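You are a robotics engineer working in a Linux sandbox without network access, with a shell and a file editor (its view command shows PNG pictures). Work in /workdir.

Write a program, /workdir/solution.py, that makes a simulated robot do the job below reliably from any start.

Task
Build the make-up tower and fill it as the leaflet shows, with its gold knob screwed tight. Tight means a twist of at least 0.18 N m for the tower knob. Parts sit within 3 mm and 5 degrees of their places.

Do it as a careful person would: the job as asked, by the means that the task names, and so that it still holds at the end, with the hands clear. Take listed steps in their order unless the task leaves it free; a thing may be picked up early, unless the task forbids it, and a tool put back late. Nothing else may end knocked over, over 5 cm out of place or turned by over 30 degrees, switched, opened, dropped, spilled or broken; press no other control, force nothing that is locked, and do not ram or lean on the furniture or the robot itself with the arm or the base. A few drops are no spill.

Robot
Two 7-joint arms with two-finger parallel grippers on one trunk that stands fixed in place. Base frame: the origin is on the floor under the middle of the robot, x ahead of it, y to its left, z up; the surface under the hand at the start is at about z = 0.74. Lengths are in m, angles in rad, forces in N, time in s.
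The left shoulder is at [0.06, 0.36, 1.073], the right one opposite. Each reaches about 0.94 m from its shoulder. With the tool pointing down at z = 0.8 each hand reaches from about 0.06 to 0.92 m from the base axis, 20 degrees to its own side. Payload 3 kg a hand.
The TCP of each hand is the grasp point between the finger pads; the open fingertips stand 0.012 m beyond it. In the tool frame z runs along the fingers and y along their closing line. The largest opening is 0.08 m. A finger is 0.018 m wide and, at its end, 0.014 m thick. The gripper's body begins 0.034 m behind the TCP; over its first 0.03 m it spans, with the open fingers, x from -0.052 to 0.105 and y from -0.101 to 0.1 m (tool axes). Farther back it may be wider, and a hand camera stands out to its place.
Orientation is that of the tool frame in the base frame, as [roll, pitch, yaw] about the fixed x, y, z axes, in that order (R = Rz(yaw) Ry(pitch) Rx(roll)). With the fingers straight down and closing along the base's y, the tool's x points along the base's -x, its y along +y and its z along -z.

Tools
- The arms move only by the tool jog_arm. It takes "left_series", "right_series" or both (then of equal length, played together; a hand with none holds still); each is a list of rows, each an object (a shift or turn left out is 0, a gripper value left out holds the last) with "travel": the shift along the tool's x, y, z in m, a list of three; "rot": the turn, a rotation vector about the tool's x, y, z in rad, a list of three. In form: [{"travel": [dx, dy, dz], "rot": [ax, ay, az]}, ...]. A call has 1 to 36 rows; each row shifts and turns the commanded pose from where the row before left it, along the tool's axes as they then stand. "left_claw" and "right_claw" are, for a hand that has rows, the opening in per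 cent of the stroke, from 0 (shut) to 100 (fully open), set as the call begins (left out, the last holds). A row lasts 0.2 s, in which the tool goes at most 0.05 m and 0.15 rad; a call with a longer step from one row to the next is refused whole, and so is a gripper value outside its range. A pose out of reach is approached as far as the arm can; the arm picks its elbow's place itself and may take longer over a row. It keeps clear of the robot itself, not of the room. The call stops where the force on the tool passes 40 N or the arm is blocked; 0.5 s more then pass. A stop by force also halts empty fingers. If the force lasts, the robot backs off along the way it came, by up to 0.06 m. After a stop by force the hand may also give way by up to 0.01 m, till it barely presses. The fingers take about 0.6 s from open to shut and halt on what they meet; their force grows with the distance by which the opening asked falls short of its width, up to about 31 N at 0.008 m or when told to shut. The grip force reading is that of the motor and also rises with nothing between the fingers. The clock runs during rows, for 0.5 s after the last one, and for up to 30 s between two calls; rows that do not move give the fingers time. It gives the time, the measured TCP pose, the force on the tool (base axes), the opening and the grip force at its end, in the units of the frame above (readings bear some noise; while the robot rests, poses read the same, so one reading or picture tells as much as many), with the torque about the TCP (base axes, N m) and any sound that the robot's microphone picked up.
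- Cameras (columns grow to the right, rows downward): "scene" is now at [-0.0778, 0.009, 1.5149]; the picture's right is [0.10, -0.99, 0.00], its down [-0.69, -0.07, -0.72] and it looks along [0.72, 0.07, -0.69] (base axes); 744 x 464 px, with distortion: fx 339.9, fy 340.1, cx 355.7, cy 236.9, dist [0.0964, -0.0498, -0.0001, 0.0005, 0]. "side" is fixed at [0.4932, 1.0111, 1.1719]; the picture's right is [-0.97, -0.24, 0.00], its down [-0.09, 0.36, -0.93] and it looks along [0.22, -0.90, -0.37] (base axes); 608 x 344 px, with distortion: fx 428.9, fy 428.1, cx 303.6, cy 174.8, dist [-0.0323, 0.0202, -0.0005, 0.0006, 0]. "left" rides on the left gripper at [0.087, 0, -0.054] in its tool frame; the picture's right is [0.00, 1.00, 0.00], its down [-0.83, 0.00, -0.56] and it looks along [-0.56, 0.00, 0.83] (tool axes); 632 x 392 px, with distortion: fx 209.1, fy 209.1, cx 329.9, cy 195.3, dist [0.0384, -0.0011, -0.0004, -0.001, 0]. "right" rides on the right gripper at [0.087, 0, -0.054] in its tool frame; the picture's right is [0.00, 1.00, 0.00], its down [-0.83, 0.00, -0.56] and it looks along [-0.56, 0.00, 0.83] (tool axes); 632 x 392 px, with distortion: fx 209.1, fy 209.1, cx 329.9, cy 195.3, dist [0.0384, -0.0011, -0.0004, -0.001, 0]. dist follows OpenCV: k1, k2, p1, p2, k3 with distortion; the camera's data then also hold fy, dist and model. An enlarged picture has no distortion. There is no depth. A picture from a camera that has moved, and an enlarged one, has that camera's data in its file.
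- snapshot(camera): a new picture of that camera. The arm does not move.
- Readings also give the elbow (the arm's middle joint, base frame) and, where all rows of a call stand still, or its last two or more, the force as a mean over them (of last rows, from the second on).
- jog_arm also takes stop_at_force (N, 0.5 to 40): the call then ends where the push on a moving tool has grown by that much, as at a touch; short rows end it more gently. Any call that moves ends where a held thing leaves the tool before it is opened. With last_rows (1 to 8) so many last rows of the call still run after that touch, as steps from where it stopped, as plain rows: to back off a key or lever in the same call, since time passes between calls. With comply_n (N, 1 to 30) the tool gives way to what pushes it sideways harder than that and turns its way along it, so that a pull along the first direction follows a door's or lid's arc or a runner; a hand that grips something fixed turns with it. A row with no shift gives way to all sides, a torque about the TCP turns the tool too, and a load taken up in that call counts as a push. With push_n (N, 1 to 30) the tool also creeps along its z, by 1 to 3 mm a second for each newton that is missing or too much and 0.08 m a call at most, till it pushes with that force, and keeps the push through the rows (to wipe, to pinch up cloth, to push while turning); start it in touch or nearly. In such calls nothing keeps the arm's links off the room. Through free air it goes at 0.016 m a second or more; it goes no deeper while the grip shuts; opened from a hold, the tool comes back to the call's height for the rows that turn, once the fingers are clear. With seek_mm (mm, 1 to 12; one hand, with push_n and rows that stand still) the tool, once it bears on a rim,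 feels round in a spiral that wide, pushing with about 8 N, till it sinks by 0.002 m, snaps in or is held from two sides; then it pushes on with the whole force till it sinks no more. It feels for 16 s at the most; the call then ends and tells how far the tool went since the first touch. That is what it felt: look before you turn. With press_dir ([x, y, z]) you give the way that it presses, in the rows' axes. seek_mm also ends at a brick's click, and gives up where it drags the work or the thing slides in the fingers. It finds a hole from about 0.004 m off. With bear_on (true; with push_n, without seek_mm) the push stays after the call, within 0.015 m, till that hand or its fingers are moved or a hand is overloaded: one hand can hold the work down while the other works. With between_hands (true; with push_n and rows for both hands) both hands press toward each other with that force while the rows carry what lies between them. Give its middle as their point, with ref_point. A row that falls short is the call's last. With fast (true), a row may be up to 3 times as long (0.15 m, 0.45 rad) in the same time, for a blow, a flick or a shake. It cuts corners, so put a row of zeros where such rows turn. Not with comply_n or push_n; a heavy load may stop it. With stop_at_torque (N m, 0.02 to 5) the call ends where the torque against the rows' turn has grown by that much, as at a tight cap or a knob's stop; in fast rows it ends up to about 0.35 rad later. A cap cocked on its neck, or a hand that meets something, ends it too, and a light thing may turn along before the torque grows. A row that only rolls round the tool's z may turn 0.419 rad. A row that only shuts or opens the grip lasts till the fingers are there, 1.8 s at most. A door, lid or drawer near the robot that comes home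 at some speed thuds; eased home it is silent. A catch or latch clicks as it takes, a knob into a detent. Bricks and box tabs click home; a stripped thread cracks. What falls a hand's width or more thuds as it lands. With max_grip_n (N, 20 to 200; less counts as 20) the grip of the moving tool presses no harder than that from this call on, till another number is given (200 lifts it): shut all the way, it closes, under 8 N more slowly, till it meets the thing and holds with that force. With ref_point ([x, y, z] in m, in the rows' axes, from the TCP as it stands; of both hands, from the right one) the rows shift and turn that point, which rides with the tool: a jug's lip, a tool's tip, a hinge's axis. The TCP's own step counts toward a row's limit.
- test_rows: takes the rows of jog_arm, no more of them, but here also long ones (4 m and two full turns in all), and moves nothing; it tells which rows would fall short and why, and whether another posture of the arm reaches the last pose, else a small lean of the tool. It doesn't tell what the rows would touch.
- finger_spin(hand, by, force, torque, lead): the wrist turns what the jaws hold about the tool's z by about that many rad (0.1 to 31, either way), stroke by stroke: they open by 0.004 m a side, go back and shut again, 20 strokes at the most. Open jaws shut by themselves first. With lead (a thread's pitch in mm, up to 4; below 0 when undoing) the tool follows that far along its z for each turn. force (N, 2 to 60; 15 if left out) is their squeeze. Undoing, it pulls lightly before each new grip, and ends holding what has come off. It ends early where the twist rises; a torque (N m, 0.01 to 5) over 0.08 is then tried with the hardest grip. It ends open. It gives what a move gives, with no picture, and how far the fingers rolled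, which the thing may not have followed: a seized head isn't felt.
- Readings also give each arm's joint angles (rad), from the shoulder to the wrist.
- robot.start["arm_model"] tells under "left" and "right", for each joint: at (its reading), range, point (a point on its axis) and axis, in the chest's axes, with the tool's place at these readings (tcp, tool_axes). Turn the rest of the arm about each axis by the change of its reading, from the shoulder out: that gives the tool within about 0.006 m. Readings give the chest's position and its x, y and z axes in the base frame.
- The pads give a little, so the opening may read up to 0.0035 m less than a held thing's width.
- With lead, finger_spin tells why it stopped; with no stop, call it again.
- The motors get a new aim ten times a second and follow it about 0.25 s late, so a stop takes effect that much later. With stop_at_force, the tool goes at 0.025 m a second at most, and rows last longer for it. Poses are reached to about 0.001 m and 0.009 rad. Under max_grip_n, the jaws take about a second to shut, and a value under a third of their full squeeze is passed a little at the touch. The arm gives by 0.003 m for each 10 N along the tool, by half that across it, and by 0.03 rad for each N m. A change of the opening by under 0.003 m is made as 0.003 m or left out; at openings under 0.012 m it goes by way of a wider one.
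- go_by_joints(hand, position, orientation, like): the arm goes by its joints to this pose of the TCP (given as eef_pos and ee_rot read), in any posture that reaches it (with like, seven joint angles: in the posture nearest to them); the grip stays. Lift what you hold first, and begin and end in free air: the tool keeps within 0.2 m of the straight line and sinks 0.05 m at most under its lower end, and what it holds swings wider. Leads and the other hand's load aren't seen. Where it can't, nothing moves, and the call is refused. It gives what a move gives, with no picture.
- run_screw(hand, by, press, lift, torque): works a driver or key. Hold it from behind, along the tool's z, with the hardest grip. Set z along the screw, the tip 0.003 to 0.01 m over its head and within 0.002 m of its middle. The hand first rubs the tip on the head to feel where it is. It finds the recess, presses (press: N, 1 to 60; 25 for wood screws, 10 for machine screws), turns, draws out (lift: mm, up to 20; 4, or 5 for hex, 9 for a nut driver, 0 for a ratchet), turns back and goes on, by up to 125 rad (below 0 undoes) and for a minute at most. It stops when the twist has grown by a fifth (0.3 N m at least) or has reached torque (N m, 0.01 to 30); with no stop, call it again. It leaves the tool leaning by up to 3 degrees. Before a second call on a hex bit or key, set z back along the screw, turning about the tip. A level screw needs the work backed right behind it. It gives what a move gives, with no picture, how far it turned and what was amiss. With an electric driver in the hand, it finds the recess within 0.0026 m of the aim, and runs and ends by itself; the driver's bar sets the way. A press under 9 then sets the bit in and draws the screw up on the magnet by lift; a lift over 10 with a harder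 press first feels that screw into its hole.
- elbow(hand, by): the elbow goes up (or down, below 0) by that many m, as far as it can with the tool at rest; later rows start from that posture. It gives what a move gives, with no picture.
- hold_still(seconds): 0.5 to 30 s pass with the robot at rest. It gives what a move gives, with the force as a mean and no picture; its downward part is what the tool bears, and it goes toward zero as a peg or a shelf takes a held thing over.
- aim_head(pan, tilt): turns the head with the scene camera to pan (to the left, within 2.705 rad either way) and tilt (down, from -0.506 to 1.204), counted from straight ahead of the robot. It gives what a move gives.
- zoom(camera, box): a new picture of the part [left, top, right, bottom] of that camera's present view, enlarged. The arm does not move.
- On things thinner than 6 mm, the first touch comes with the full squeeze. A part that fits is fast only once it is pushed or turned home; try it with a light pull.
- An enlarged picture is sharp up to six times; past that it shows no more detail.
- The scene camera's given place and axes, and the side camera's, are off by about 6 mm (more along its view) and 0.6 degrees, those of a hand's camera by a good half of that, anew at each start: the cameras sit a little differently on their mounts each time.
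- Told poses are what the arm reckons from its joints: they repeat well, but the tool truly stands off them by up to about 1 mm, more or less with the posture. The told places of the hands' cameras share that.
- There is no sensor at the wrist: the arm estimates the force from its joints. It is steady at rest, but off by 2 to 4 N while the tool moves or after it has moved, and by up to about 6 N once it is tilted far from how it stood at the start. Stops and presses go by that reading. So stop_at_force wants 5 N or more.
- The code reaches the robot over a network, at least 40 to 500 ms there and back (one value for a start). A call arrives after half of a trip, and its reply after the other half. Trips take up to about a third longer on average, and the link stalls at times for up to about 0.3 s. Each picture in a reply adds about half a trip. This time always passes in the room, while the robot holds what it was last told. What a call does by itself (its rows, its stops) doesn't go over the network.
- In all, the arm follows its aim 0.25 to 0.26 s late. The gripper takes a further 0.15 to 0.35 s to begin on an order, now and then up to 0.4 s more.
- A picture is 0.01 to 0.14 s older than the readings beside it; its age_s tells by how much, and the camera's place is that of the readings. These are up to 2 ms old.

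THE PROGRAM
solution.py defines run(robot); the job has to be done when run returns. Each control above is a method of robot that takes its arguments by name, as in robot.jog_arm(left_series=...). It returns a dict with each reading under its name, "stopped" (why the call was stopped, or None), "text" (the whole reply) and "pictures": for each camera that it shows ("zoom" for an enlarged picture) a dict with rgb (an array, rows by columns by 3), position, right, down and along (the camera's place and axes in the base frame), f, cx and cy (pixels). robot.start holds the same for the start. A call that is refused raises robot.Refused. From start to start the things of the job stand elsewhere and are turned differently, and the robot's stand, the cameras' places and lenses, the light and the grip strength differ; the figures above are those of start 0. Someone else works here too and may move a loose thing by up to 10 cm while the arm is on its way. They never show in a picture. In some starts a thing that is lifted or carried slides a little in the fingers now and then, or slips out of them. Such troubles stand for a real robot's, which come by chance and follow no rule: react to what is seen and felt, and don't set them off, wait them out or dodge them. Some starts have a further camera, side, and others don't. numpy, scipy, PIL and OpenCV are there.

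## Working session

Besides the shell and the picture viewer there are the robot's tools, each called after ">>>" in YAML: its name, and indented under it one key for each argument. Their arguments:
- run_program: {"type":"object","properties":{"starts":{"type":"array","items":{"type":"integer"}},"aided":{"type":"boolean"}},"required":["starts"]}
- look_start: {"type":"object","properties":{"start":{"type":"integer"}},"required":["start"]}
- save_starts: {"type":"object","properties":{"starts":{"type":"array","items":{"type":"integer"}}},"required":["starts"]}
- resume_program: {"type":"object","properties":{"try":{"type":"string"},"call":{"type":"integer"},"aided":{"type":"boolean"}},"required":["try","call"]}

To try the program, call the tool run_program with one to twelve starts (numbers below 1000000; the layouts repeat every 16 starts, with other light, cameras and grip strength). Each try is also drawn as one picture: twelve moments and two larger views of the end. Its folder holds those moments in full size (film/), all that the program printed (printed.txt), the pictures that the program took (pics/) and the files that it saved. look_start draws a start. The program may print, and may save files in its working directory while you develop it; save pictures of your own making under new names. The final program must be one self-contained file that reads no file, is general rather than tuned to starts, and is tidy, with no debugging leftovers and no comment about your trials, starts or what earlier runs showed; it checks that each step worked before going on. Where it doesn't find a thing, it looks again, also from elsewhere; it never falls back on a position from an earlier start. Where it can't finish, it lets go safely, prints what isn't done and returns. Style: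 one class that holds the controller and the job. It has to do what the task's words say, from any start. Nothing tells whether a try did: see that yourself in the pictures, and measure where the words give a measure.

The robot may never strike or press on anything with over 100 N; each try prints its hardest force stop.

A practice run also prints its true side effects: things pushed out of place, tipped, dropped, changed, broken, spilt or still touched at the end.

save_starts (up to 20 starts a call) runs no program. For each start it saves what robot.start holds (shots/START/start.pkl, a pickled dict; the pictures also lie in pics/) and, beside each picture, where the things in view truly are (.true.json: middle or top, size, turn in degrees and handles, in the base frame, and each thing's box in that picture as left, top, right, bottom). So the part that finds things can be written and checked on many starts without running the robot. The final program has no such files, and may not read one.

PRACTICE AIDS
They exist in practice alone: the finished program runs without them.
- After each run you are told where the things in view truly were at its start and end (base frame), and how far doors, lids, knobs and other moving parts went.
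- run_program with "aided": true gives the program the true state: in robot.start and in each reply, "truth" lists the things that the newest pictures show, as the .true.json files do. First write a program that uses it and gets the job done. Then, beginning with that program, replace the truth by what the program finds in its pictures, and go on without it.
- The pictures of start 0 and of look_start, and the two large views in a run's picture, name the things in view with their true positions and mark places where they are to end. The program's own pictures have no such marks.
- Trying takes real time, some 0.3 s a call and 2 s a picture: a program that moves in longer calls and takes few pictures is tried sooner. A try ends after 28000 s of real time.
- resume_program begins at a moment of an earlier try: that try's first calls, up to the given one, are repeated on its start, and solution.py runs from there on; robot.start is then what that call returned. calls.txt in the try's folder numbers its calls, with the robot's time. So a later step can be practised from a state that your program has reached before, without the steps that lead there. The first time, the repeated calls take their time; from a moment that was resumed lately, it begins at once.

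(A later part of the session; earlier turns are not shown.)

```bash
cd /workdir && cat src/c_room.py
```

```text
# ------------------------------------------------------------------ room for the hands

FINGERS_DOWN = np.diag([-1.0, 1.0, -1.0])
FOREIGN_HEIGHT = 300.0
ROW_SHIFT, ROW_TURN = 45.0, 0.135
LEAST_SPARE_REACH = 8.0


def tool_axes(yaw, tilt=0.0):
    """Fingers down and closing along the level direction yaw + 90 degrees, then tilted about that."""
    return about_z(yaw) @ rotation_of([0, -tilt, 0]) @ FINGERS_DOWN


def wrist_of(hand, tool):
    """The wrist's middle, and the direction from there out to the tool's axis."""
    on_axis = tool[:3, 3] - 207 * tool[:3, 2]
    outward = on_axis - hand.shoulder
    outward = outward - (outward @ tool[:3, 2]) * tool[:3, 2]
    outward /= np.linalg.norm(outward)
    return on_axis - 88 * outward, outward


def spare_reach(hand, tool):
    return 717 - np.linalg.norm(wrist_of(hand, tool)[0] - hand.shoulder)


def within_reach(hand, tool):
    """The pose, drawn in toward the shoulder as far as it takes to reach it."""
    inward = (hand.shoulder - tool[:3, 3]) * [1, 1, 0]
    for _ in range(3):
        tool = shifted(tool, inward / np.linalg.norm(inward) * max(0, LEAST_SPARE_REACH - spare_reach(hand, tool)))
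    return tool


def wrist_roll(hand, tool):
    """The last joint's angle from the middle of its range, anticlockwise as seen from above."""
    outward = wrist_of(hand, tool)[1] @ tool[:3, :3]
    return wrap(np.arctan2(-outward[1], -outward[0]) + hand.side * QUARTER / 2)


def wound_heading(hand, tool):
    """The tool's heading, counted on so that the wrist's stop never lies between two such headings."""
    x, y, _ = tool[:3, 3] - hand.shoulder
    near = np.arctan2(y, x) + wrist_roll(hand, tool) - hand.side * QUARTER / 2
    return near + wrap(heading(tool) - near)


def between(hand, start, goal, shares):
    """Poses on the straight way from one tool pose to another."""
    first, last = wound_heading(hand, start), wound_heading(hand, goal)
    upright = about_z(-first) @ start[:3, :3]
    tipping = vector_of(upright.T @ about_z(-last) @ goal[:3, :3])
    return [pose_of(start[:3, 3] + share * (goal[:3, 3] - start[:3, 3]),
                    about_z(first + share * (last - first)) @ upright @ rotation_of(share * tipping)) for share in shares]


def rows_needed(hand, start, goal, row_shift=ROW_SHIFT):
    first, last = wound_heading(hand, start), wound_heading(hand, goal)
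    tipping = np.linalg.norm(vector_of(start[:3, :3].T @ about_z(first - last) @ goal[:3, :3]))
    return max(distance(start, goal) / row_shift, (abs(last - first) + tipping) / ROW_TURN)


def paced(hand, way, row_shift=ROW_SHIFT):
    """The poses, a row apart, in which the tool follows a way with a gentle start and stop."""
    marks = np.cumsum([0] + [rows_needed(hand, *leg, row_shift) + 1e-9 for leg in zip(way, way[1:])])
    count = 1 if marks[-1] < 0.4 else int(np.ceil(marks[-1])) + 2
    speeds = np.minimum(1, np.minimum(1 + np.arange(count), count - np.arange(count)) / 2.5)
    places = np.interp(np.cumsum(speeds) / speeds.sum() * marks[-1], marks, np.arange(len(way)))
    legs = np.minimum(places.astype(int), len(way) - 2)
    return [between(hand, way[leg], way[leg + 1], [place - leg])[0] for place, leg in zip(places, legs)]


def box_points(xs, ys, zs, step):
    axes = [np.linspace(low, high, 1 + int(np.ceil(abs(high - low) / step))) for low, high in (xs, ys, zs)]
    points = lattice(*axes)
    return points[((points == points.min(0)) | (points == points.max(0))).any(1)]


def hand_points(gap, step=5.0, stroke=0.0):
    """Points on the outside of a hand with its camera, in the tool frame, and of what its fingers sweep in a stroke."""
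    fingers = [box_points((-width, width), (side * (gap - stroke) / 2, side * (gap / 2 + depth)), zs, step)
               for side in (-1, 1) for width, depth, zs in ((9, 14, (-8, 12)), (10.5, 21, (-20, -8)), (10.5, 27, (-34, -20)))]
    body = [box_points(*box, 2 * step) for box in (
        ((-22, 22), (-102, 102), (-48, -34)), ((-30, 30), (-106, 106), (-100, -48)), ((-53, -22), (-45, 45), (-70, -44)),
        ((45, 70), (-30, 30), (-70, -43)), ((70, 106), (-30, 30), (-90, -49)))]
    flange = box_points((-45, 45), (-45, 45), (-190, -110), 5 * step)
    return np.vstack([*fingers, *body, flange])


def arm_points(hand, tool, points):
    """A hand's points in the base frame, with the underside of its wrist."""
    wrist = wrist_of(hand, tool)[0]
    return np.vstack([apply(tool, points), wrist + lattice((-50, 0, 50), (-50, 0, 50), [-65])])


def uprights(things):
    """The things as upright walls: rows of the two ends on the table, the half thickness and the top."""
    rows = []
    for thing in things:
        for solid in thing.model.solids:
            top = apply(thing.pose, corners(solid))[:, 2].max()
            if solid.round and solid.hole > 50:
                rim = apply(thing.pose, np.c_[polar((solid.radius + solid.hole) / 2, np.linspace(0, TURN, 21)), np.full(21, solid.z1)])
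                rows += [[*first[:2], *second[:2], 3.5, max(first[2], second[2])] for first, second in zip(rim, rim[1:])]
            elif solid.round:
                ends = apply(thing.pose, np.array([[*solid.at, solid.z0], [*solid.at, solid.z1]]))
                rows.append([*ends[0, :2], *ends[1, :2], solid.radius, top])
            else:
                middle = apply(thing.pose, solid.axes @ (solid.low + solid.high) / 2)[:2]
                halves = (thing.pose[:3, :3] @ solid.axes * (solid.high - solid.low) / 2).T[:, :2]
                longest, across, _ = sorted(halves, key=np.linalg.norm, reverse=True)
                strips = cell_centres(-1, 1, 10 / max(np.linalg.norm(across), 5))
                for centre in middle + strips[:, None] * across:
                    rows.append([*(centre - longest), *(centre + longest), np.linalg.norm(across) / len(strips), top])
    return np.array(rows).reshape(-1, 6)


def foreign_uprights(cells):
    """The outline of whatever else stands on the table, as tall posts."""
    outlines = cv2.findContours(cells.astype(np.uint8), cv2.RETR_EXTERNAL, cv2.CHAIN_APPROX_NONE)[0]
    spots = [MAP_CELLS.reshape(*MAP_SHAPE, 3)[row, column, :2] for outline in outlines for column, row in outline[::3, 0]]
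    return np.array([[*spot, *spot, 10, TABLE_Z + FOREIGN_HEIGHT] for spot in spots]).reshape(-1, 6)


def beyond_table_ends(table):
    """The cells to the left and right of the table, where a wall or furniture may stand."""
    near = cv2.dilate(table.astype(np.uint8), np.ones((21, 21), np.uint8)).astype(bool)
    return ~near & (np.abs(MAP_CELLS[:, 1]) > 600).reshape(MAP_SHAPE)


def sideways_gaps(points, walls):
    """The level distance from each point to each wall."""
    span = walls[:, 2:4] - walls[:, :2]
    x, y = points[:, :1] - walls[:, 0], points[:, 1:2] - walls[:, 1]
    along = np.clip((x * span[:, 0] + y * span[:, 1]) / ((span ** 2).sum(1) + 1e-9), 0, 1)
    return np.hypot(x - along * span[:, 0], y - along * span[:, 1]) - walls[:, 4]


def walls_near(points, walls, margin):
    middle = (points.min(0) + points.max(0))[None] / 2
    return walls[sideways_gaps(middle, walls)[0] < np.linalg.norm((points - middle)[:, :2], axis=1).max() + margin]


def clearance(points, walls, most=15.0):
    """How far the points are from the walls, here and all the way straight up."""
    walls = walls_near(points, walls[walls[:, 5] > points[:, 2].min() - most], most)
    if not len(walls):
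        return most
    points = points[points[:, 2] < walls[:, 5].max() + most]
    beside, above = sideways_gaps(points, walls), points[:, 2:] - walls[:, 5]
    return np.where((beside > 0) & (above > 0), np.hypot(beside, above), np.maximum(beside, above)).min(initial=most)


def lift_needed(points, walls, floor, margin=14.0):
    """How far the points must rise to pass over the walls and to stay above the floor."""
    walls = walls_near(points, walls, margin)
    rise = (walls[:, 5] + margin - points[:, 2:])[sideways_gaps(points, walls) < margin]
    return rise.max(initial=floor - points[:, 2].min())


def awkwardness(hand, tool, points, walls):
    """What a pose costs a hand in room, reach and roll; infinite where it cannot be taken."""
    spare = min(spare_reach(hand, tool), spare_reach(hand, shifted(tool, UP * max(30, 900 - tool[2, 3]))))
    roll = abs(wrist_roll(hand, tool))
    if spare < LEAST_SPARE_REACH or roll > 2.6:
        return np.inf
    points = arm_points(hand, tool, points)
    behind_fingers = (points - tool[:3, 3]) @ tool[:3, 2] < -30
    room = min(clearance(points, walls), points[behind_fingers, 2].min() - TABLE_Z)
    if room < 2.5 or points[:, 2].min() < TABLE_Z - 1:
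        return np.inf
    return (15 - room) / 4 + max(0, 40 - spare) / 15 + 0.15 * roll ** 2


def arch_over(heights):
    """The lowest curve without dips that passes over evenly spaced heights."""
    arch = np.array(heights, float)
    for first in range(len(arch)):
        for last in range(first + 2, len(arch)):
            arch[first:last + 1] = np.maximum(arch[first:last + 1], np.linspace(heights[first], heights[last], last - first + 1))
    return arch


def way_over(hand, goal, points, walls, floor):
    """Tool poses from above the hand's aim to above the goal that keep in reach and the points over the walls."""
    way = between(hand, hand.aim, goal, np.linspace(0, 1, 2 + int(2 * rows_needed(hand, hand.aim, goal))))
    for _ in range(4):
        heights = [pose[2, 3] + max(0, lift_needed(arm_points(hand, pose, points), walls, floor)) for pose in way]
        way = [shifted(pose, UP * (height - pose[2, 3])) for pose, height in zip(way, arch_over(heights))]
        if all(spare_reach(hand, pose) > LEAST_SPARE_REACH - 4 for pose in way[1:]):
            break
        way[1:] = [within_reach(hand, pose) for pose in way[1:]]
    return way


# ------------------------------------------------------------------ the leaflet

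def step_of(kind, parent, places, depth, hover=None, beyond=4.0, proud=2.0):
    """Parts of this kind go to the places on the parent and slide home by depth. They are lined up at the
    height hover and pushed toward a point beyond their place, and may then stand proud of it by so much."""
    return Record(kind=kind, parent=parent, places=places, depth=depth, hover=hover or depth + 3, beyond=beyond, proud=proud)


STEPS = [
    step_of('pot', 'base', [pose_of((*at, 12)) for at in RINGS], 7),
    step_of('divider', 'base', [pose_of((*polar(65.9, turn), 12), about_z(turn)) for turn in AXES], 10.3, hover=21),
    step_of('column', 'base', [pose_of((0, 0, 12))], 22),
    step_of('large tier', 'base', [pose_of((0, 0, 82))], 18),
    step_of('bottle', 'large tier', [pose_of((*at, 5.3)) for at in RINGS], 10.5, beyond=1.5),
    step_of('small tier', 'large tier', [pose_of((0, 0, 62))], 42),
    step_of('knob', 'large tier', [pose_of((0, 0, 92))], 11, beyond=1, proud=13),
    step_of('lipstick', 'small tier', [pose_of((*at, 5)) for at in CUPS], 11, beyond=1.5),
]
COUNTS = {'base': 1, 'large tier': 1, 'small tier': 1, 'rack': 1, 'divider': 4, 'column': 1, 'pot': 4,
          'lipstick': 4, 'bottle': 4, 'knob': 1}


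def hold_of(height, width, flat=None, at=(0, 0), squeeze=200):
    """Where a part is gripped: how high on it, the width and place of what the fingers close on,
    the axis across its faces if that is flat, and the hardest squeeze that it bears, in N."""
    opening = max(width + 9, 16)
    return Record(height=height, width=width, flat=flat, at=at, squeeze=squeeze, opening=opening,
                  points=hand_points(opening, stroke=(opening - width) * (width > 44)))


# Holds of standing parts; the height is that of the fingertips.
HOLDS = {'base': hold_of(21.8, 16, 'y'), 'pot': hold_of(20, 43, squeeze=20), 'divider': hold_of(24, 4, 'y'),
         'column': hold_of(49, 32), 'large tier': hold_of(65, 16, 'y'), 'bottle': hold_of(38.5, 16, squeeze=28),
         'small tier': hold_of(16.8, 30), 'knob': hold_of(3, 29), 'lipstick': hold_of(47.5, 20, squeeze=28)}
# Holds off the middle, by which a part that stands too far away is fetched nearer.
FETCHING_HOLDS = {'small tier': hold_of(6.5, 26, at=CUPS[0]), 'large tier': hold_of(7.5, 33.4, at=RINGS[0])}
# Holds of fallen parts; the height is that at which the pads touch.
FALLEN_HOLDS = {
    'base': [hold_of(29, 16, axis) for axis in 'xy'],
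    'pot': [hold_of(height, 43, squeeze=20) for height in (10, 20, 32)] + [hold_of(20, 40, 'z', squeeze=20)],
    'divider': [*[hold_of(height, 70, 'x') for height in (8, 14, 20, 26, 32)], hold_of(10, 4, 'y'), hold_of(35, 4, 'y'), hold_of(22.7, 45.4, 'z')],
    'column': [hold_of(height, 32) for height in (15, 35, 58)],
    'large tier': [hold_of(77, 16, axis) for axis in 'xy'],
    'bottle': [hold_of(height, width, squeeze=28) for height, width in ((10, 27), (22, 27), (32, 27), (48, 16))] + [hold_of(27, 54, 'z', squeeze=28)],
    'small tier': [hold_of(25, 30)],
    'knob': [hold_of(height, 29) for height in (5, 10, 15)] + [hold_of(11, 22, 'z')],
    'lipstick': [hold_of(height, 20, squeeze=28) for height in (12, 34, 54)] + [hold_of(34, 68, 'z', squeeze=28)],
}
LYING_COST = 25
TILTS = [0, 0.2, -0.2, 0.4, -0.4, 0.6, -0.6, 0.8, -0.8, 1.0, -1.0]

# How far a fit may shift and turn a part, in mm and rad.
STANDING = (6, 6, 0.3, 0.001, 0.001, 0.15)
STANDING_HIGH = (6, 6, 0.5, 0.002, 0.002, 0.1)
STANDING_STILL = (1, 1, 0.2, 0.001, 0.001, 0.01)
TWISTED = (3, 3, 0.5, 0.003, 0.003, 0.05)
SEATED = (1, 1, 0.5, 0.01, 0.01, 0.05)
HELD = (0.1, 0.1, 2, 0.003, 0.03, 0.02)


def make_thing(kind, pose):
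    return Record(kind=kind, model=MODELS[kind], pose=pose, parent=None)


def on_table(pose):
    """A pose stood upright on the table."""
    return pose_of((*pose[:2, 3], TABLE_Z), about_z(heading(pose)))


def settled(pose):
    """A pose, stood upright on the table if it nearly does so."""
    return on_table(pose) if lean(pose) < 0.1 and pose[2, 3] < TABLE_Z + 4 else pose


def stances_of(shape):
    """The upright poses at the table's origin in which a part is looked for."""
    lopsided = shape.period > QUARTER or shape is MODELS['small tier']
    return [pose_of(UP * TABLE_Z, about_z(turn)) for turn in (cell_centres(0, shape.period, 0.3) if lopsided else [0])]


def has_fallen(thing):
    return lean(thing.pose) > 0.1


def centre_of(thing):
    return apply(thing.pose, thing.model.centre)


def shows_turn(thing):
    """Whether a turn about the vertical changes how a thing looks."""
    return thing.model.period > 0 or np.sin(lean(thing.pose)) > 0.3


def shows_edge_only(thing, hold):
    """Whether the camera of a hand that takes this hold sees a thing edge on."""
    return thing.kind == 'divider' and hold.flat == 'y'


def sits_at(thing, place):
    """Whether a part is where it belongs, and upright and turned as it should be."""
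    turn = wrap(heading(thing.pose) - heading(place), thing.model.period) if thing.model.period else 0
    return distance(thing.pose, place) < 3 and lean(thing.pose) < 0.07 and abs(turn) < 0.085


def grips_of(shape, hold, tilt):
    """The different tool poses, in the part's frame, in which the fingers can close on a hold with this tilt."""
    height = hold.height + 12 * np.cos(tilt) + 9 * abs(np.sin(tilt))
    span = 0.1 if hold.flat or not shape.period else TURN if any(hold.at) else shape.period
    grips = [pose_of((*hold.at, height), tool_axes(yaw, tilt)) for yaw in np.arange(0, span - 0.01, TURN / 24)]
    walls = uprights([Record(model=shape, pose=np.eye(4))])
    return [grip for grip in grips if clearance(apply(grip, hold.points), walls) > 0.3]


def centred(hold, grip):
    """A part's pose in the tool frame once the fingers have closed on it and lined it up."""
    at, closing = np.array([*hold.at, hold.height]), grip[1, :3]
    lined_up = np.round(closing) if hold.flat else closing * [1, 1, 0]
    rotation = grip[:3, :3] @ rotation_of(np.cross(lined_up, closing))
    return pose_of(apply(grip, at) * [1, 0, 1] - rotation @ at, rotation)


def turns_of(shape):
    """The turns about its own axis after which a part fits its place again."""
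    return [pose_of(rotation=about_z(turn)) for turn in np.arange(0, TURN - 0.01, shape.period or TURN / 24)]


def standing_options(thing, goals, fetching):
    """The ways to take a standing part to one of the goals. Each has a cost, a hold, a grip, and the
    part's alike poses to choose from where it is taken and where it is put."""
    turns = turns_of(thing.model)
    takes, puts = [thing.pose @ turn for turn in turns], [goal @ turn for goal in goals for turn in turns]
    holds = [(HOLDS[thing.kind], 0)] + [(hold, 6) for kind, hold in FETCHING_HOLDS.items() if fetching and kind == thing.kind]
    return [Record(cost=cost + 8 * abs(tilt), hold=hold, grip=grip, takes=takes, puts=puts)
            for (hold, cost), tilt in product(holds, TILTS if fetching or thing.kind != 'knob' else [0])
            for grip in grips_of(thing.model, hold, tilt)]


def closing_lines(thing, hold):
    """The nearly level directions along which the fingers can close on a hold of a fallen part."""
    axis = thing.pose[:3, 'xyz'.index(hold.flat or 'z')]
    if hold.flat:
        lines = [axis, -axis]
    else:
        across = np.cross(axis, UP + [1e-6, 0, 0])
        lines = [rotation_of(turn * axis) @ across / np.linalg.norm(across) for turn in np.arange(0, TURN, TURN / 12)]
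    return [closing for closing in lines if abs(closing[2]) < (0.6 if hold.flat else 0.3)]


def fallen_grips(thing, hold):
    """Tool poses in the frame of a fallen part, each with a cost. The part may lie off the pads'
    middle, toward their lowest corner, so that the fingers keep above what it lies on."""
    outside = np.vstack([thing.model.hull, thing.model.skin[:, :3]])
    for closing, tilt in product(closing_lines(thing, hold), np.arange(-1.1, 1.11, 0.1)):
        yaw, roll = np.arctan2(-closing[0], closing[1]), np.arcsin(closing[2])
        axes = about_z(yaw) @ rotation_of([roll, 0, 0]) @ tool_axes(0, tilt)
        corner = np.array([9 * np.clip(3 * tilt, -1, 1), 0, 12])
        for share in (0, 0.3, 0.55, 0.87) if thing.kind == 'divider' else (0, 0.3, 0.55):
            grip = inverse(thing.pose) @ pose_of(apply(thing.pose, UP * hold.height) - axes @ (share * corner), axes)
            x, y, z = apply(inverse(grip), outside).T
            if z.min() > -31 and np.abs(y[(np.abs(x) < 10) & (z < 13)]).max(initial=0) < hold.width / 2 + 1:
                yield 2 * share + 4 * tilt ** 2 + 15 * roll ** 2 + abs(hold.height - thing.model.centre[2]) / 60, grip


def settings_down(thing, hold, grip, spots):
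    """The ways to set a part down on one of the spots with this grip, as a cost and the part's poses: upright;
    or leaning, if it is squat enough to settle; or else lying with its top toward the robot, to be stood up later."""
    leans = [(0, 0)] + [(side * 0.3, 3) for side in (-1, 1) if thing.kind in ('pot', 'knob')]
    if thing.model.radius < 40 and hold.flat != 'y':
        leans += [(side * (QUARTER + off), LYING_COST + 5 * abs(off)) for side in (-1, 1) for off in (0, -0.3, 0.3)]
    upright = np.arctan2(-grip[2, 0], -grip[2, 2])
    for tilt, cost in [(0, LYING_COST)] if hold.flat == 'z' else [(wrap(upright + angle), cost) for angle, cost in leans]:
        rotation = tool_axes(0, tilt) @ grip[:3, :3].T
        stance = pose_of((*-(rotation @ thing.model.centre)[:2], -(thing.model.hull @ rotation[2]).min()), rotation)
        if abs(tilt) < 1.15 and apply(stance @ grip, hold.points)[:, 2].min() > 0:
            stances = [pose_of(rotation=about_z(turn)) @ stance for turn in np.arange(0, TURN, TURN / 16)]
            yield cost + 4 * tilt ** 2, [spot @ stance for spot in spots for stance in stances if cost < LYING_COST or stance[0, 2] < -0.7]


def fallen_options(thing, spots):
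    """The ways to take a fallen part and set it down on one of the spots, the cheapest first."""
    options = [Record(cost=cost + extra, hold=hold, grip=grip, takes=[thing.pose], puts=puts)
               for hold in FALLEN_HOLDS[thing.kind] for cost, grip in fallen_grips(thing, hold)
               for extra, puts in settings_down(thing, hold, grip, spots)]
    return sorted(options, key=lambda option: option.cost)
```

```bash
cd /workdir && sed -n 1,420p src/d_job.py
```

```text
# ------------------------------------------------------------------ the job

ROWS_PER_CALL = 36
FULL_OPENING = 80.0
ARM_PLAY = np.array([0.4, 0.4, 0.5, 0.005, 0.005, 0.005])
PAD_BOX = (180, 220, 480, 380)
OVERVIEW_BOXES = [(0, 62, 350, 278), (282, 62, 632, 278)]
SEARCH_AREA = ((500, 1030), (-720, 780))

# Poses of the left hand as x, y, z and yaw; the right hand's are their mirror images.
PARKED = (440, 380, 1150, 0)
LOOKOUTS = [(580, 300, 1120, 0), (730, 200, 1080, -QUARTER), (720, 160, 1080, -3.0), (680, 450, 1080, 0)]
# The sides from which a camera is shown a thing: yaw, tilt, greatest distance from the shoulder,
# height over the thing's foot, and how far the hand stands back if the thing is tall.
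SIDES = [(0, 0.3, 700, 180, 130), (0, 0, 760, 150, 0), (-QUARTER, 0, 770, 150, 130), (-3.1, -0.35, 800, 160, 130)]

KNOB_PITCH = 1.25
KNOB_TORQUE = 0.3
MOST_SETBACKS_IN_A_ROW = 10
MOST_TAKES_IN_A_ROW = 25


class Setback(Exception):
    """A step did not work out; the job goes on from a new look at the table."""


class TowerBuilder:
    """Holds the robot, what is known of the table, and the steps of the job."""

    def __init__(self, robot):
        self.robot = robot
        self.hands = [Record(name=name, side=side, part=None, hold=None, grip=None, offset=np.zeros(3), calibrated=False)
                      for name, side in (('left', 1), ('right', -1))]
        self.note(robot.start)
        for hand in self.hands:
            hand.aim = hand.tool
            hand.lens = lens = robot.start['pictures'][hand.name]
            axes = Rotation.from_matrix(np.array([lens['right'], lens['down'], lens['along']]).T).as_matrix()
            hand.mount = hand.told_mount = inverse(hand.tool) @ pose_of(1000 * np.array(lens['position']), axes)
            hand.shoulder = 1000 * np.add(robot.start['chest position'], robot.start['arm_model'][hand.name]['point'][0])
        self.loose, self.tower = [], []
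        self.table, self.free_cells, self.foreign = None, None, np.zeros((0, 6))
        self.tried_takes, self.suspect, self.hindrance = [], None, None
        self.tiers_are_square = False

    # -------------------------------------------------------------- moving

    def note(self, reply):
        self.reply, self.at_rest = reply, False
        for hand in self.hands:
            axes = Rotation.from_euler('xyz', reply[hand.name + '_ee_rot']).as_matrix()
            hand.tool = pose_of(1000 * np.array(reply[hand.name + '_eef_pos']) - hand.offset, axes)
            hand.gap, hand.elbow = 1000 * reply[hand.name + '_finger_gap'], 1000 * np.array(reply[hand.name + '_elbow'])

    def jog(self, hand, poses, opening=None, **options):
        """Takes the tool through the poses, a row for each. Tells whether nothing stopped it."""
        if opening is not None:
            options[hand.name + '_claw'] = 100 * opening / FULL_OPENING
        for first in range(0, len(poses), ROWS_PER_CALL):
            batch = poses[first:first + ROWS_PER_CALL]
            steps = [inverse(before) @ after for before, after in zip([hand.aim, *batch], batch)]
            rows = [{'travel': (step[:3, 3] / 1000).tolist(), 'rot': vector_of(step[:3, :3]).tolist()} for step in steps]
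            self.note(self.robot.jog_arm(**{hand.name + '_series': rows}, **options))
            DEV.jog(self, hand, batch[-1], len(rows), options)  #DEV
            self.hindrance = self.reply['stopped'] or ('out of reach' if 'out of reach' in self.reply['text'] else None)
            hand.aim = hand.tool if self.hindrance else batch[-1]
            self.check_hold()
            if self.hindrance:
                return False
        return True

    def check_hold(self):
        for hand in self.hands:
            if hand.part and (hand.gap < hand.hold.width - 4.5 or hand.gap < 1.5 or 'left the tool' in (self.reply['stopped'] or '')):
                part, hand.part = hand.part, None
                raise Setback(f'the {part.kind} has slipped out of the fingers')

    def move(self, hand, waypoints, row_shift=ROW_SHIFT, **options):
        """Goes straight from waypoint to waypoint, slowing down at each."""
        poses = [hand.aim]
        for waypoint in waypoints:
            poses += paced(hand, [poses[-1], waypoint], row_shift)
        return self.jog(hand, poses[1:], **options)

    def set_opening(self, hand, opening, **options):
        self.jog(hand, [hand.aim], opening, **options)

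    def rest(self):
        """Lets the arms come to rest, and allows for where they stand off their aims by more than their play."""
        if not self.at_rest:
            self.note(self.robot.hold_still(seconds=0.5))
            self.at_rest = True
            self.check_hold()
            for hand in self.hands:
                error = inverse(hand.aim) @ hand.tool
                error = np.r_[error[:3, 3], vector_of(error[:3, :3])]
                hand.aim = twisted(hand.aim, error - np.clip(error, -ARM_PLAY, ARM_PLAY))

    def travel(self, hand, goal, opening=None):
        """Goes up and across, over all that is in the way, to the goal or as near above it as is safe."""
        points = [hand_points(gap, 12) for gap in {hand.gap, opening or hand.gap}]
        if hand.part:
            points += [apply(hand.grip, hand.part.model.hull), apply(hand.grip, hand.part.model.skin[:, :3])]
        still_out = [kind for kind in HOLDS if sum(part.kind == kind for part in self.tower) < COUNTS[kind]]
        floor = TABLE_Z + 12 + max((MODELS[kind].height for kind in still_out), default=0)
        way = way_over(hand, goal, np.vstack(points), self.walls(), floor)
        rising = paced(hand, [hand.aim, way[0]], 30) if distance(hand.aim, way[0]) > 1 else []
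        if not self.jog(hand, rising + paced(hand, way), opening):
            raise Setback(f'the {hand.name} hand was stopped on its way: {self.hindrance}')
        if distance(hand.tool, way[-1]) > 15 or angle_between(hand.tool, way[-1]) > 0.1:
            raise Setback(f'the {hand.name} hand fell short')
        self.raise_elbow(hand)

    def raise_elbow(self, hand):
        """Brings back up an elbow that has drifted sideways, where it could meet a wall."""
        x, y, _ = wrist_of(hand, hand.tool)[0] - hand.shoulder
        if abs((hand.elbow - hand.shoulder)[:2] @ [-y, x]) > 60 * np.hypot(x, y):
            DEV.elbow(self, hand, 'before')  #DEV
            self.note(self.robot.elbow(hand=hand.name, by=0.2))
            DEV.elbow(self, hand, 'after')  #DEV

    def lower(self, hand, goal):
        """Goes over the goal and then down to it, feeling for anything in the way."""
        above = shifted(goal, UP * max(0, hand.aim[2, 3] - goal[2, 3]))
        if not self.move(hand, [above, goal], 12, stop_at_force=9):
            raise Setback(f'the {hand.name} hand was stopped on its way down: {self.hindrance}')

    def go_to_station(self, hand, station):
        x, y, z, yaw = station
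        goal = pose_of((x, hand.side * y, z), tool_axes(hand.side * yaw))
        if distance(hand.tool, goal) > 20:
            self.travel(hand, goal, None if hand.part else FULL_OPENING)

    def make_way_for(self, hand):
        for other in self.hands:
            if other is not hand:
                self.go_to_station(other, PARKED)

    # -------------------------------------------------------------- looking

    def zoom(self, hand, box):
        picture = self.robot.zoom(camera=hand.name, box=[float(side) for side in box])['pictures']['zoom']
        return make_view(picture, hand)

    def look(self, hand, points):
        """An enlarged picture of these points."""
        self.rest()
        seen = apply(inverse(hand.tool @ hand.mount), points)
        rays = np.clip(seen[:, :2] / np.maximum(seen[:, 2:], 5), -1.6, 1.6)
        lens = hand.lens
        pixels = rays * (1 + lens['dist'][0] * (rays ** 2).sum(1, keepdims=True)) * lens['f'] + [lens['cx'], lens['cy']]
        size = np.array(lens['rgb'].shape[1::-1])
        low, high = np.clip([pixels.min(0) - 8, pixels.max(0) + 8], 0, size)
        half = np.maximum(high - low, size / 6) / 2
        middle = np.clip((low + high) / 2, half, size - half)
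        return self.zoom(hand, [*(middle - half), *(middle + half)])

    def look_at(self, hand, thing):
        return self.look(hand, apply(thing.pose, thing.model.hull))

    def overview(self, lookout):
        """Views of the table from both hands; they take turns at the lookouts that lie close together."""
        views = []
        for hand in self.hands:
            for other in self.hands[::-1] if hand is self.hands[0] else self.hands:
                self.go_to_station(other, lookout if other is hand or lookout is LOOKOUTS[0] else PARKED)
            self.rest()
            views += [self.zoom(hand, box) for box in OVERVIEW_BOXES]
        return views

    def things(self, but=None):
        return [thing for thing in self.tower + self.loose if thing is not but]

    def in_sight(self, but=None):
        """All things that can hide others, with those in the hands."""
        held = [make_thing(hand.part.kind, hand.tool @ hand.grip) for hand in self.hands if hand.part not in (None, but)]
        return self.things(but) + held

    def walls(self, but=None):
        return np.vstack([uprights(self.things(but)), self.foreign])

    def part(self, kind):
        """The tower's part of this kind."""
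        return next(part for part in self.tower if part.kind == kind)

    def move_thing(self, thing, pose):
        """Gives a thing a new pose, along with all that it carries in the tower."""
        motion, moved = pose @ inverse(thing.pose), [thing]
        for part in self.tower:
            if part.parent in moved:
                moved.append(part)
        for part in moved:
            part.pose = motion @ part.pose

    def refit(self, thing, views, freedom, reaches=(6, 3, 2, 1.2, 0.7, 0.5), turns=(0,)):
        """Fits a thing anew, beginning at each of these turns about its axis."""
        freedom = np.array(freedom) * [1, 1, 1, 1, 1, shows_turn(thing)]
        fit = max((fit_edges(thing.model, thing.pose @ pose_of(rotation=about_z(turn)), views, self.in_sight(thing), freedom, reaches)
                   for turn in turns), key=lambda fit: fit.support)
        DEV.fit(self, 'refit', thing, views, fit)  #DEV
        if fit.support < 0.3 or fit.count < 15:
            raise Setback(f'the {thing.kind} is not where it was')
        self.move_thing(thing, fit.pose)

    def follow_tower(self, guide, goal, view, freedom, reaches=(6, 3, 2, 1.2, 0.7, 0.5)):
        """Fits the tower anew by its guide, unless the held part hides that. Gives where the goal then is."""
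        place = inverse(guide.pose) @ goal
        if len(edge_samples(view, guide.model, guide.pose, self.in_sight(guide))[0]) > 60:
            self.refit(guide, [view], freedom, reaches)
        return guide.pose @ place

    def check_surroundings(self, hand, spot):
        """Makes sure that nothing has been moved near the spot."""
        view = self.look(hand, spot + lattice((-170, 0, 170), (-170, 0, 170), [0]))
        for thing in self.loose:
            if thing.kind != 'rack' and np.linalg.norm((thing.pose[:3, 3] - spot)[:2]) < 240:
                score = colour_match(thing, [view], self.in_sight(thing))
                DEV.around(thing, score)  #DEV
                if score < -0.4 and fit_edges(thing.model, thing.pose, [view], self.in_sight(thing), STANDING_STILL, (2, 1.2)).support < 0.55:
                    raise Setback(f'a {thing.kind} has been moved')

    def circle_round(self, hand, points, tall=False):
        """Views of these points from several sides."""
        self.make_way_for(hand)
        x, y, _ = points.mean(0) - hand.shoulder
        bearing, views = np.arctan2(y, x), []
        for yaw, tilt, farthest, height, back in SIDES:
            spot = [x, y] - polar(back * tall, bearing + hand.side * yaw)
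            spot = hand.shoulder[:2] + spot * min(1, farthest / np.linalg.norm(spot))
            self.travel(hand, pose_of((*spot, max(points[:, 2].min(), TABLE_Z) + height), tool_axes(bearing + hand.side * yaw, tilt)))
            views.append(self.look(hand, points))
        return views

    def distances_from_shoulders(self, spots):
        return np.array([np.linalg.norm((spots - hand.shoulder)[:, :2], axis=1) for hand in self.hands])

    def free_hand_near(self, spot):
        return min(self.hands, key=lambda hand: (hand.part is not None, np.linalg.norm(spot - hand.shoulder)))

    # -------------------------------------------------------------- finding the parts

    def calibrate(self):
        """Finds how the hands' cameras sit on their mounts, from their own pads and from the base."""
        views = self.overview(LOOKOUTS[0])
        for hand in self.hands:
            if not hand.calibrated:
                hand.pads = [self.zoom(hand, PAD_BOX)]
                rough_mount(hand, hand.pads)
                hand.table_colour = table_colour([view for view in views if view.hand is hand])
        shape = MODELS['base']
        places = likely_places(shape, stances_of(shape), SEARCH_AREA, views, self.masks(views), 1)
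        if not places:
            raise Setback('the base is not to be seen')
        pose = fit_any_turn(shape, places[0], views, []).pose
        for hand in self.hands:
            if not hand.calibrated:
                views = self.circle_round(hand, apply(pose, shape.hull))
                fit = fit_mount(hand, hand.pads, views, shape, pose, [], (10, 6, 3, 2, 1.2, 0.7, 0.5, 0.5))
                DEV.say('calibrated', hand.name, fit.support, fit.pose[:3, 3], (inverse(hand.told_mount) @ hand.mount)[:3, 3])  #DEV
                if fit.support < 0.45:
                    raise Setback(f'the {hand.name} camera does not see the base where it was')
                known = any(other.calibrated for other in self.hands) and distance(pose, fit.pose) < 3
                pose = pose_of((*(pose if known else fit.pose)[:2, 3], TABLE_Z), fit.pose[:3, :3])
                hand.calibrated, hand.offset = True, (fit.pose - pose)[:3, 3]
                hand.aim = shifted(hand.aim, -hand.offset)
                self.note(self.reply)

    def survey(self):
        """Finds all the parts, from as many sides as it takes, and maps the table. What may be
        the suspect, the part that has last slipped or not been taken, gets a close look."""
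        suspect, self.suspect = self.suspect, None
        views, trusted = [], [thing for thing in self.loose if thing is not suspect]
        for lookout in LOOKOUTS:
            views += self.overview(lookout)
            remembered, self.loose = [thing for thing in self.loose if thing is not suspect or not has_fallen(thing)], []
            if self.tower:
                self.find_tower(views)
            self.find_standing(views, remembered)
            DEV.survey(self, views)  #DEV
            if not any(self.missing(kind) for kind in HOLDS):
                break
        if self.table is None:
            self.map_out(views)
        doubtful = [thing for thing in self.loose if suspect and thing.kind == suspect.kind
                    and all(distance(thing.pose, other.pose) > 7 for other in trusted)]
        self.loose = [thing for thing in self.loose if thing not in doubtful]
        for thing in doubtful:
            self.examine(thing)
        for kind in HOLDS:
            if self.missing(kind):
                self.find_fallen(kind, views)
        self.map_out(views)

    def map_out(self, views):
        self.table, foreign = map_table(views, self.things())
        self.free_cells = self.table & ~foreign
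        self.foreign = foreign_uprights(foreign | beyond_table_ends(self.table))
        DEV.map(self, self.table, foreign)  #DEV

    def missing(self, kind):
        """How many parts of a kind are not accounted for."""
        return COUNTS[kind] - sum(thing.kind == kind for thing in self.in_sight())

    def find_tower(self, views):
        """Follows the tower if it has been moved."""
        base = self.tower[0]
        shape = assembly([(part.model, inverse(base.pose) @ part.pose) for part in self.tower])
        known, fit = (fit_edges(shape, base.pose, views, [], ON_TABLE, reaches) for reaches in ((1.2,), (3, 2, 1.2, 0.7)))
        if fit.support < 0.5:
            masks = [explained(view, []) for view in views]
            places = likely_places(shape, [pose_of(UP * TABLE_Z, base.pose[:3, :3])], SEARCH_AREA, views, masks, 1)
            fit = max((fit_any_turn(shape, pose, views, []) for pose in [base.pose, *places]), key=lambda fit: fit.support)
        DEV.lines.append(f'tower {known.support:.2f} {fit.support:.2f} {distance(fit.pose, base.pose):.1f}')  #DEV
        if fit.support > known.support + 0.1 and (distance(fit.pose, base.pose) > 4 or angle_between(fit.pose, base.pose) > 0.05):
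            self.move_thing(base, on_table(fit.pose))

    def find_standing(self, views, remembered):
        """Finds the parts that stand on the table or in the rack, or still lie where they have fallen."""
        for kind in COUNTS:
            shape = self.rack_as_left(remembered) if kind == 'rack' else MODELS[kind]
            known = [thing for thing in remembered if thing.kind == kind]
            self.loose += [thing for thing in known if has_fallen(thing) and colour_match(thing, views, self.in_sight()) > 0.3]
            if kind == 'divider':
                self.adopt_racked(views)
            if self.missing(kind):
                places = likely_places(shape, stances_of(shape), SEARCH_AREA, views, self.masks(views), self.missing(kind) + 3)
                self.adopt(kind, shape, places + [settled(thing.pose) for thing in known if not has_fallen(thing)], views)

    def find_fallen(self, kind, views):
        """Examines the spots, on the table or on other things, where the views show a kind's paints."""
        shape, walls = MODELS[kind], uprights(self.things())
        cells = MAP_CELLS[self.table.ravel() & (self.distances_from_shoulders(MAP_CELLS).min(0) < 920)]
        tops = np.full(len(cells), TABLE_Z)
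        for wall in walls:
            tops = np.maximum(tops, wall[5] * (sideways_gaps(cells, wall[None])[:, 0] < 25))
        points = np.vstack([cells[tops + shape.height / 2 + 12 > TABLE_Z + z] + UP * z for z in np.arange(3, 250, 7.0)])
        for spot in likely_spots(shape, points, views, self.masks(views), self.missing(kind) + 3):
            if self.missing(kind):
                self.examine(make_thing(kind, pose_of(spot - shape.centre)))

    def examine(self, thing):
        """Looks closely, from several sides, for a part that may lie in any way near its pose.
        Tells whether it is there, and then counts it as loose."""
        shape, spot, foreign = thing.model, centre_of(thing), self.foreign
        reach = np.hypot(shape.radius, shape.height / 2) + 20
        self.foreign = np.vstack([foreign, [*spot[:2], *spot[:2], reach, spot[2] + shape.height]])
        views = self.circle_round(self.free_hand_near(spot), spot + lattice(*[(-reach, reach)] * 3) * [1, 1, 0.5])
        self.foreign = foreign
        for other in self.loose:
            if other.kind == 'divider' and np.linalg.norm(centre_of(other) - spot) < 80:
                # One that fell against it may have tipped it in its slot.
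                other.pose = fit_freely(other.model, [other.pose], views, self.in_sight(other)).pose
        fit = fit_any_attitude(shape, thing.pose, views, self.in_sight())
        DEV.fallen(self, thing, views, fit)  #DEV
        if is_convincing(fit):
            thing.pose = settled(fit.pose)
            self.loose.append(thing)
        return is_convincing(fit)

    @staticmethod
    def rack_as_left(things):
        """The model of the rack with the dividers that it held among these things."""
        racks, dividers = ([thing.pose for thing in things if thing.kind == kind] for kind in ('rack', 'divider'))
        return loaded_rack([place for place in RACK_PLACES
                            if not racks or any(distance(racks[0] @ pose_of(place), pose) < 10 for pose in dividers)])

    def masks(self, views, more=()):
        """The pixels that tell nothing about a further part."""
        return [explained(view, [*self.in_sight(), *more]) for view in views]

    def adopt(self, kind, shape, poses, views):
        """Takes those of the poses at which the views bear a missing part out, the best first."""
        fits = [fit_any_turn(shape, pose, views, self.in_sight()) for pose in poses if self.has_room(shape, pose)]
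        while fits and self.missing(kind):
            masks = self.masks(views)
            for fit in fits:
                fit.colour = colour_score(shape, fit.pose, views, masks)
            DEV.adopt(kind, fits, list(filter(is_convincing, fits)), self.missing(kind) == 1)  #DEV
            fits = sorted(filter(is_convincing, fits), key=lambda fit: fit.colour + fit.support)
            if fits:
                self.loose.append(make_thing(kind, fits.pop().pose))
            fits = [fit for fit in fits if self.has_room(shape, fit.pose)]

    def adopt_racked(self, views):
        """Takes the dividers that the views show in the rack."""
        dividers = [make_thing('divider', rack.pose @ pose_of(place)) for rack in self.loose if rack.kind == 'rack' for place in RACK_PLACES]
        scores = [colour_score(divider.model, divider.pose, views, self.masks(views, dividers[:i] + dividers[i + 1:]))
                  for i, divider in enumerate(dividers)]
        DEV.lines.append('div' + str(np.round(scores, 2)))  #DEV
        self.loose += [dividers[i] for i in np.argsort(scores)[::-1][:self.missing('divider')] if scores[i] > 0.06]

    def has_room(self, shape, pose):
        core = apply(pose, shape.centre + 0.6 * (shape.hull - shape.centre))
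        return clearance(np.vstack([core, apply(pose, shape.centre)]), uprights(self.things())) > 0

    # -------------------------------------------------------------- choosing grips and places

    def plan(self, thing, goals, fetching=False, ignored=()):
        """The hand, the grip and the poses in which a thing is best taken and put at one of the goals."""
        walls = np.vstack([uprights([other for other in self.things(thing) if other not in ignored]), self.foreign])
        options = fallen_options(thing, goals) if has_fallen(thing) else standing_options(thing, goals, fetching)
        if has_fallen(thing):
            # The fingertips may come right down onto what it lies on.
            walls[walls[:, 5] < centre_of(thing)[2] + 2, 5] -= 4.5
        best = Record(cost=np.inf)
        for option, hand in product(options, self.hands):
            cost, chosen = option.cost, []
            for poses in (option.takes, option.puts):
                if poses and cost < best.cost:
                    tools = [pose @ option.grip for pose in poses]
                    costs = [awkwardness(hand, tool, option.hold.points, walls) + self.distaste(hand, tool) for tool in tools]
                    cost, chosen = cost + min(costs), chosen + [poses[np.argmin(costs)]]
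            if option.puts and cost < best.cost:
                best = Record(cost=cost, thing=thing, hand=hand, hold=option.hold, grip=option.grip, take=chosen[0], put=chosen[1])
        return best

    def distaste(self, hand, tool):
        """A cost for each time that a pose like this has been tried in vain."""
```

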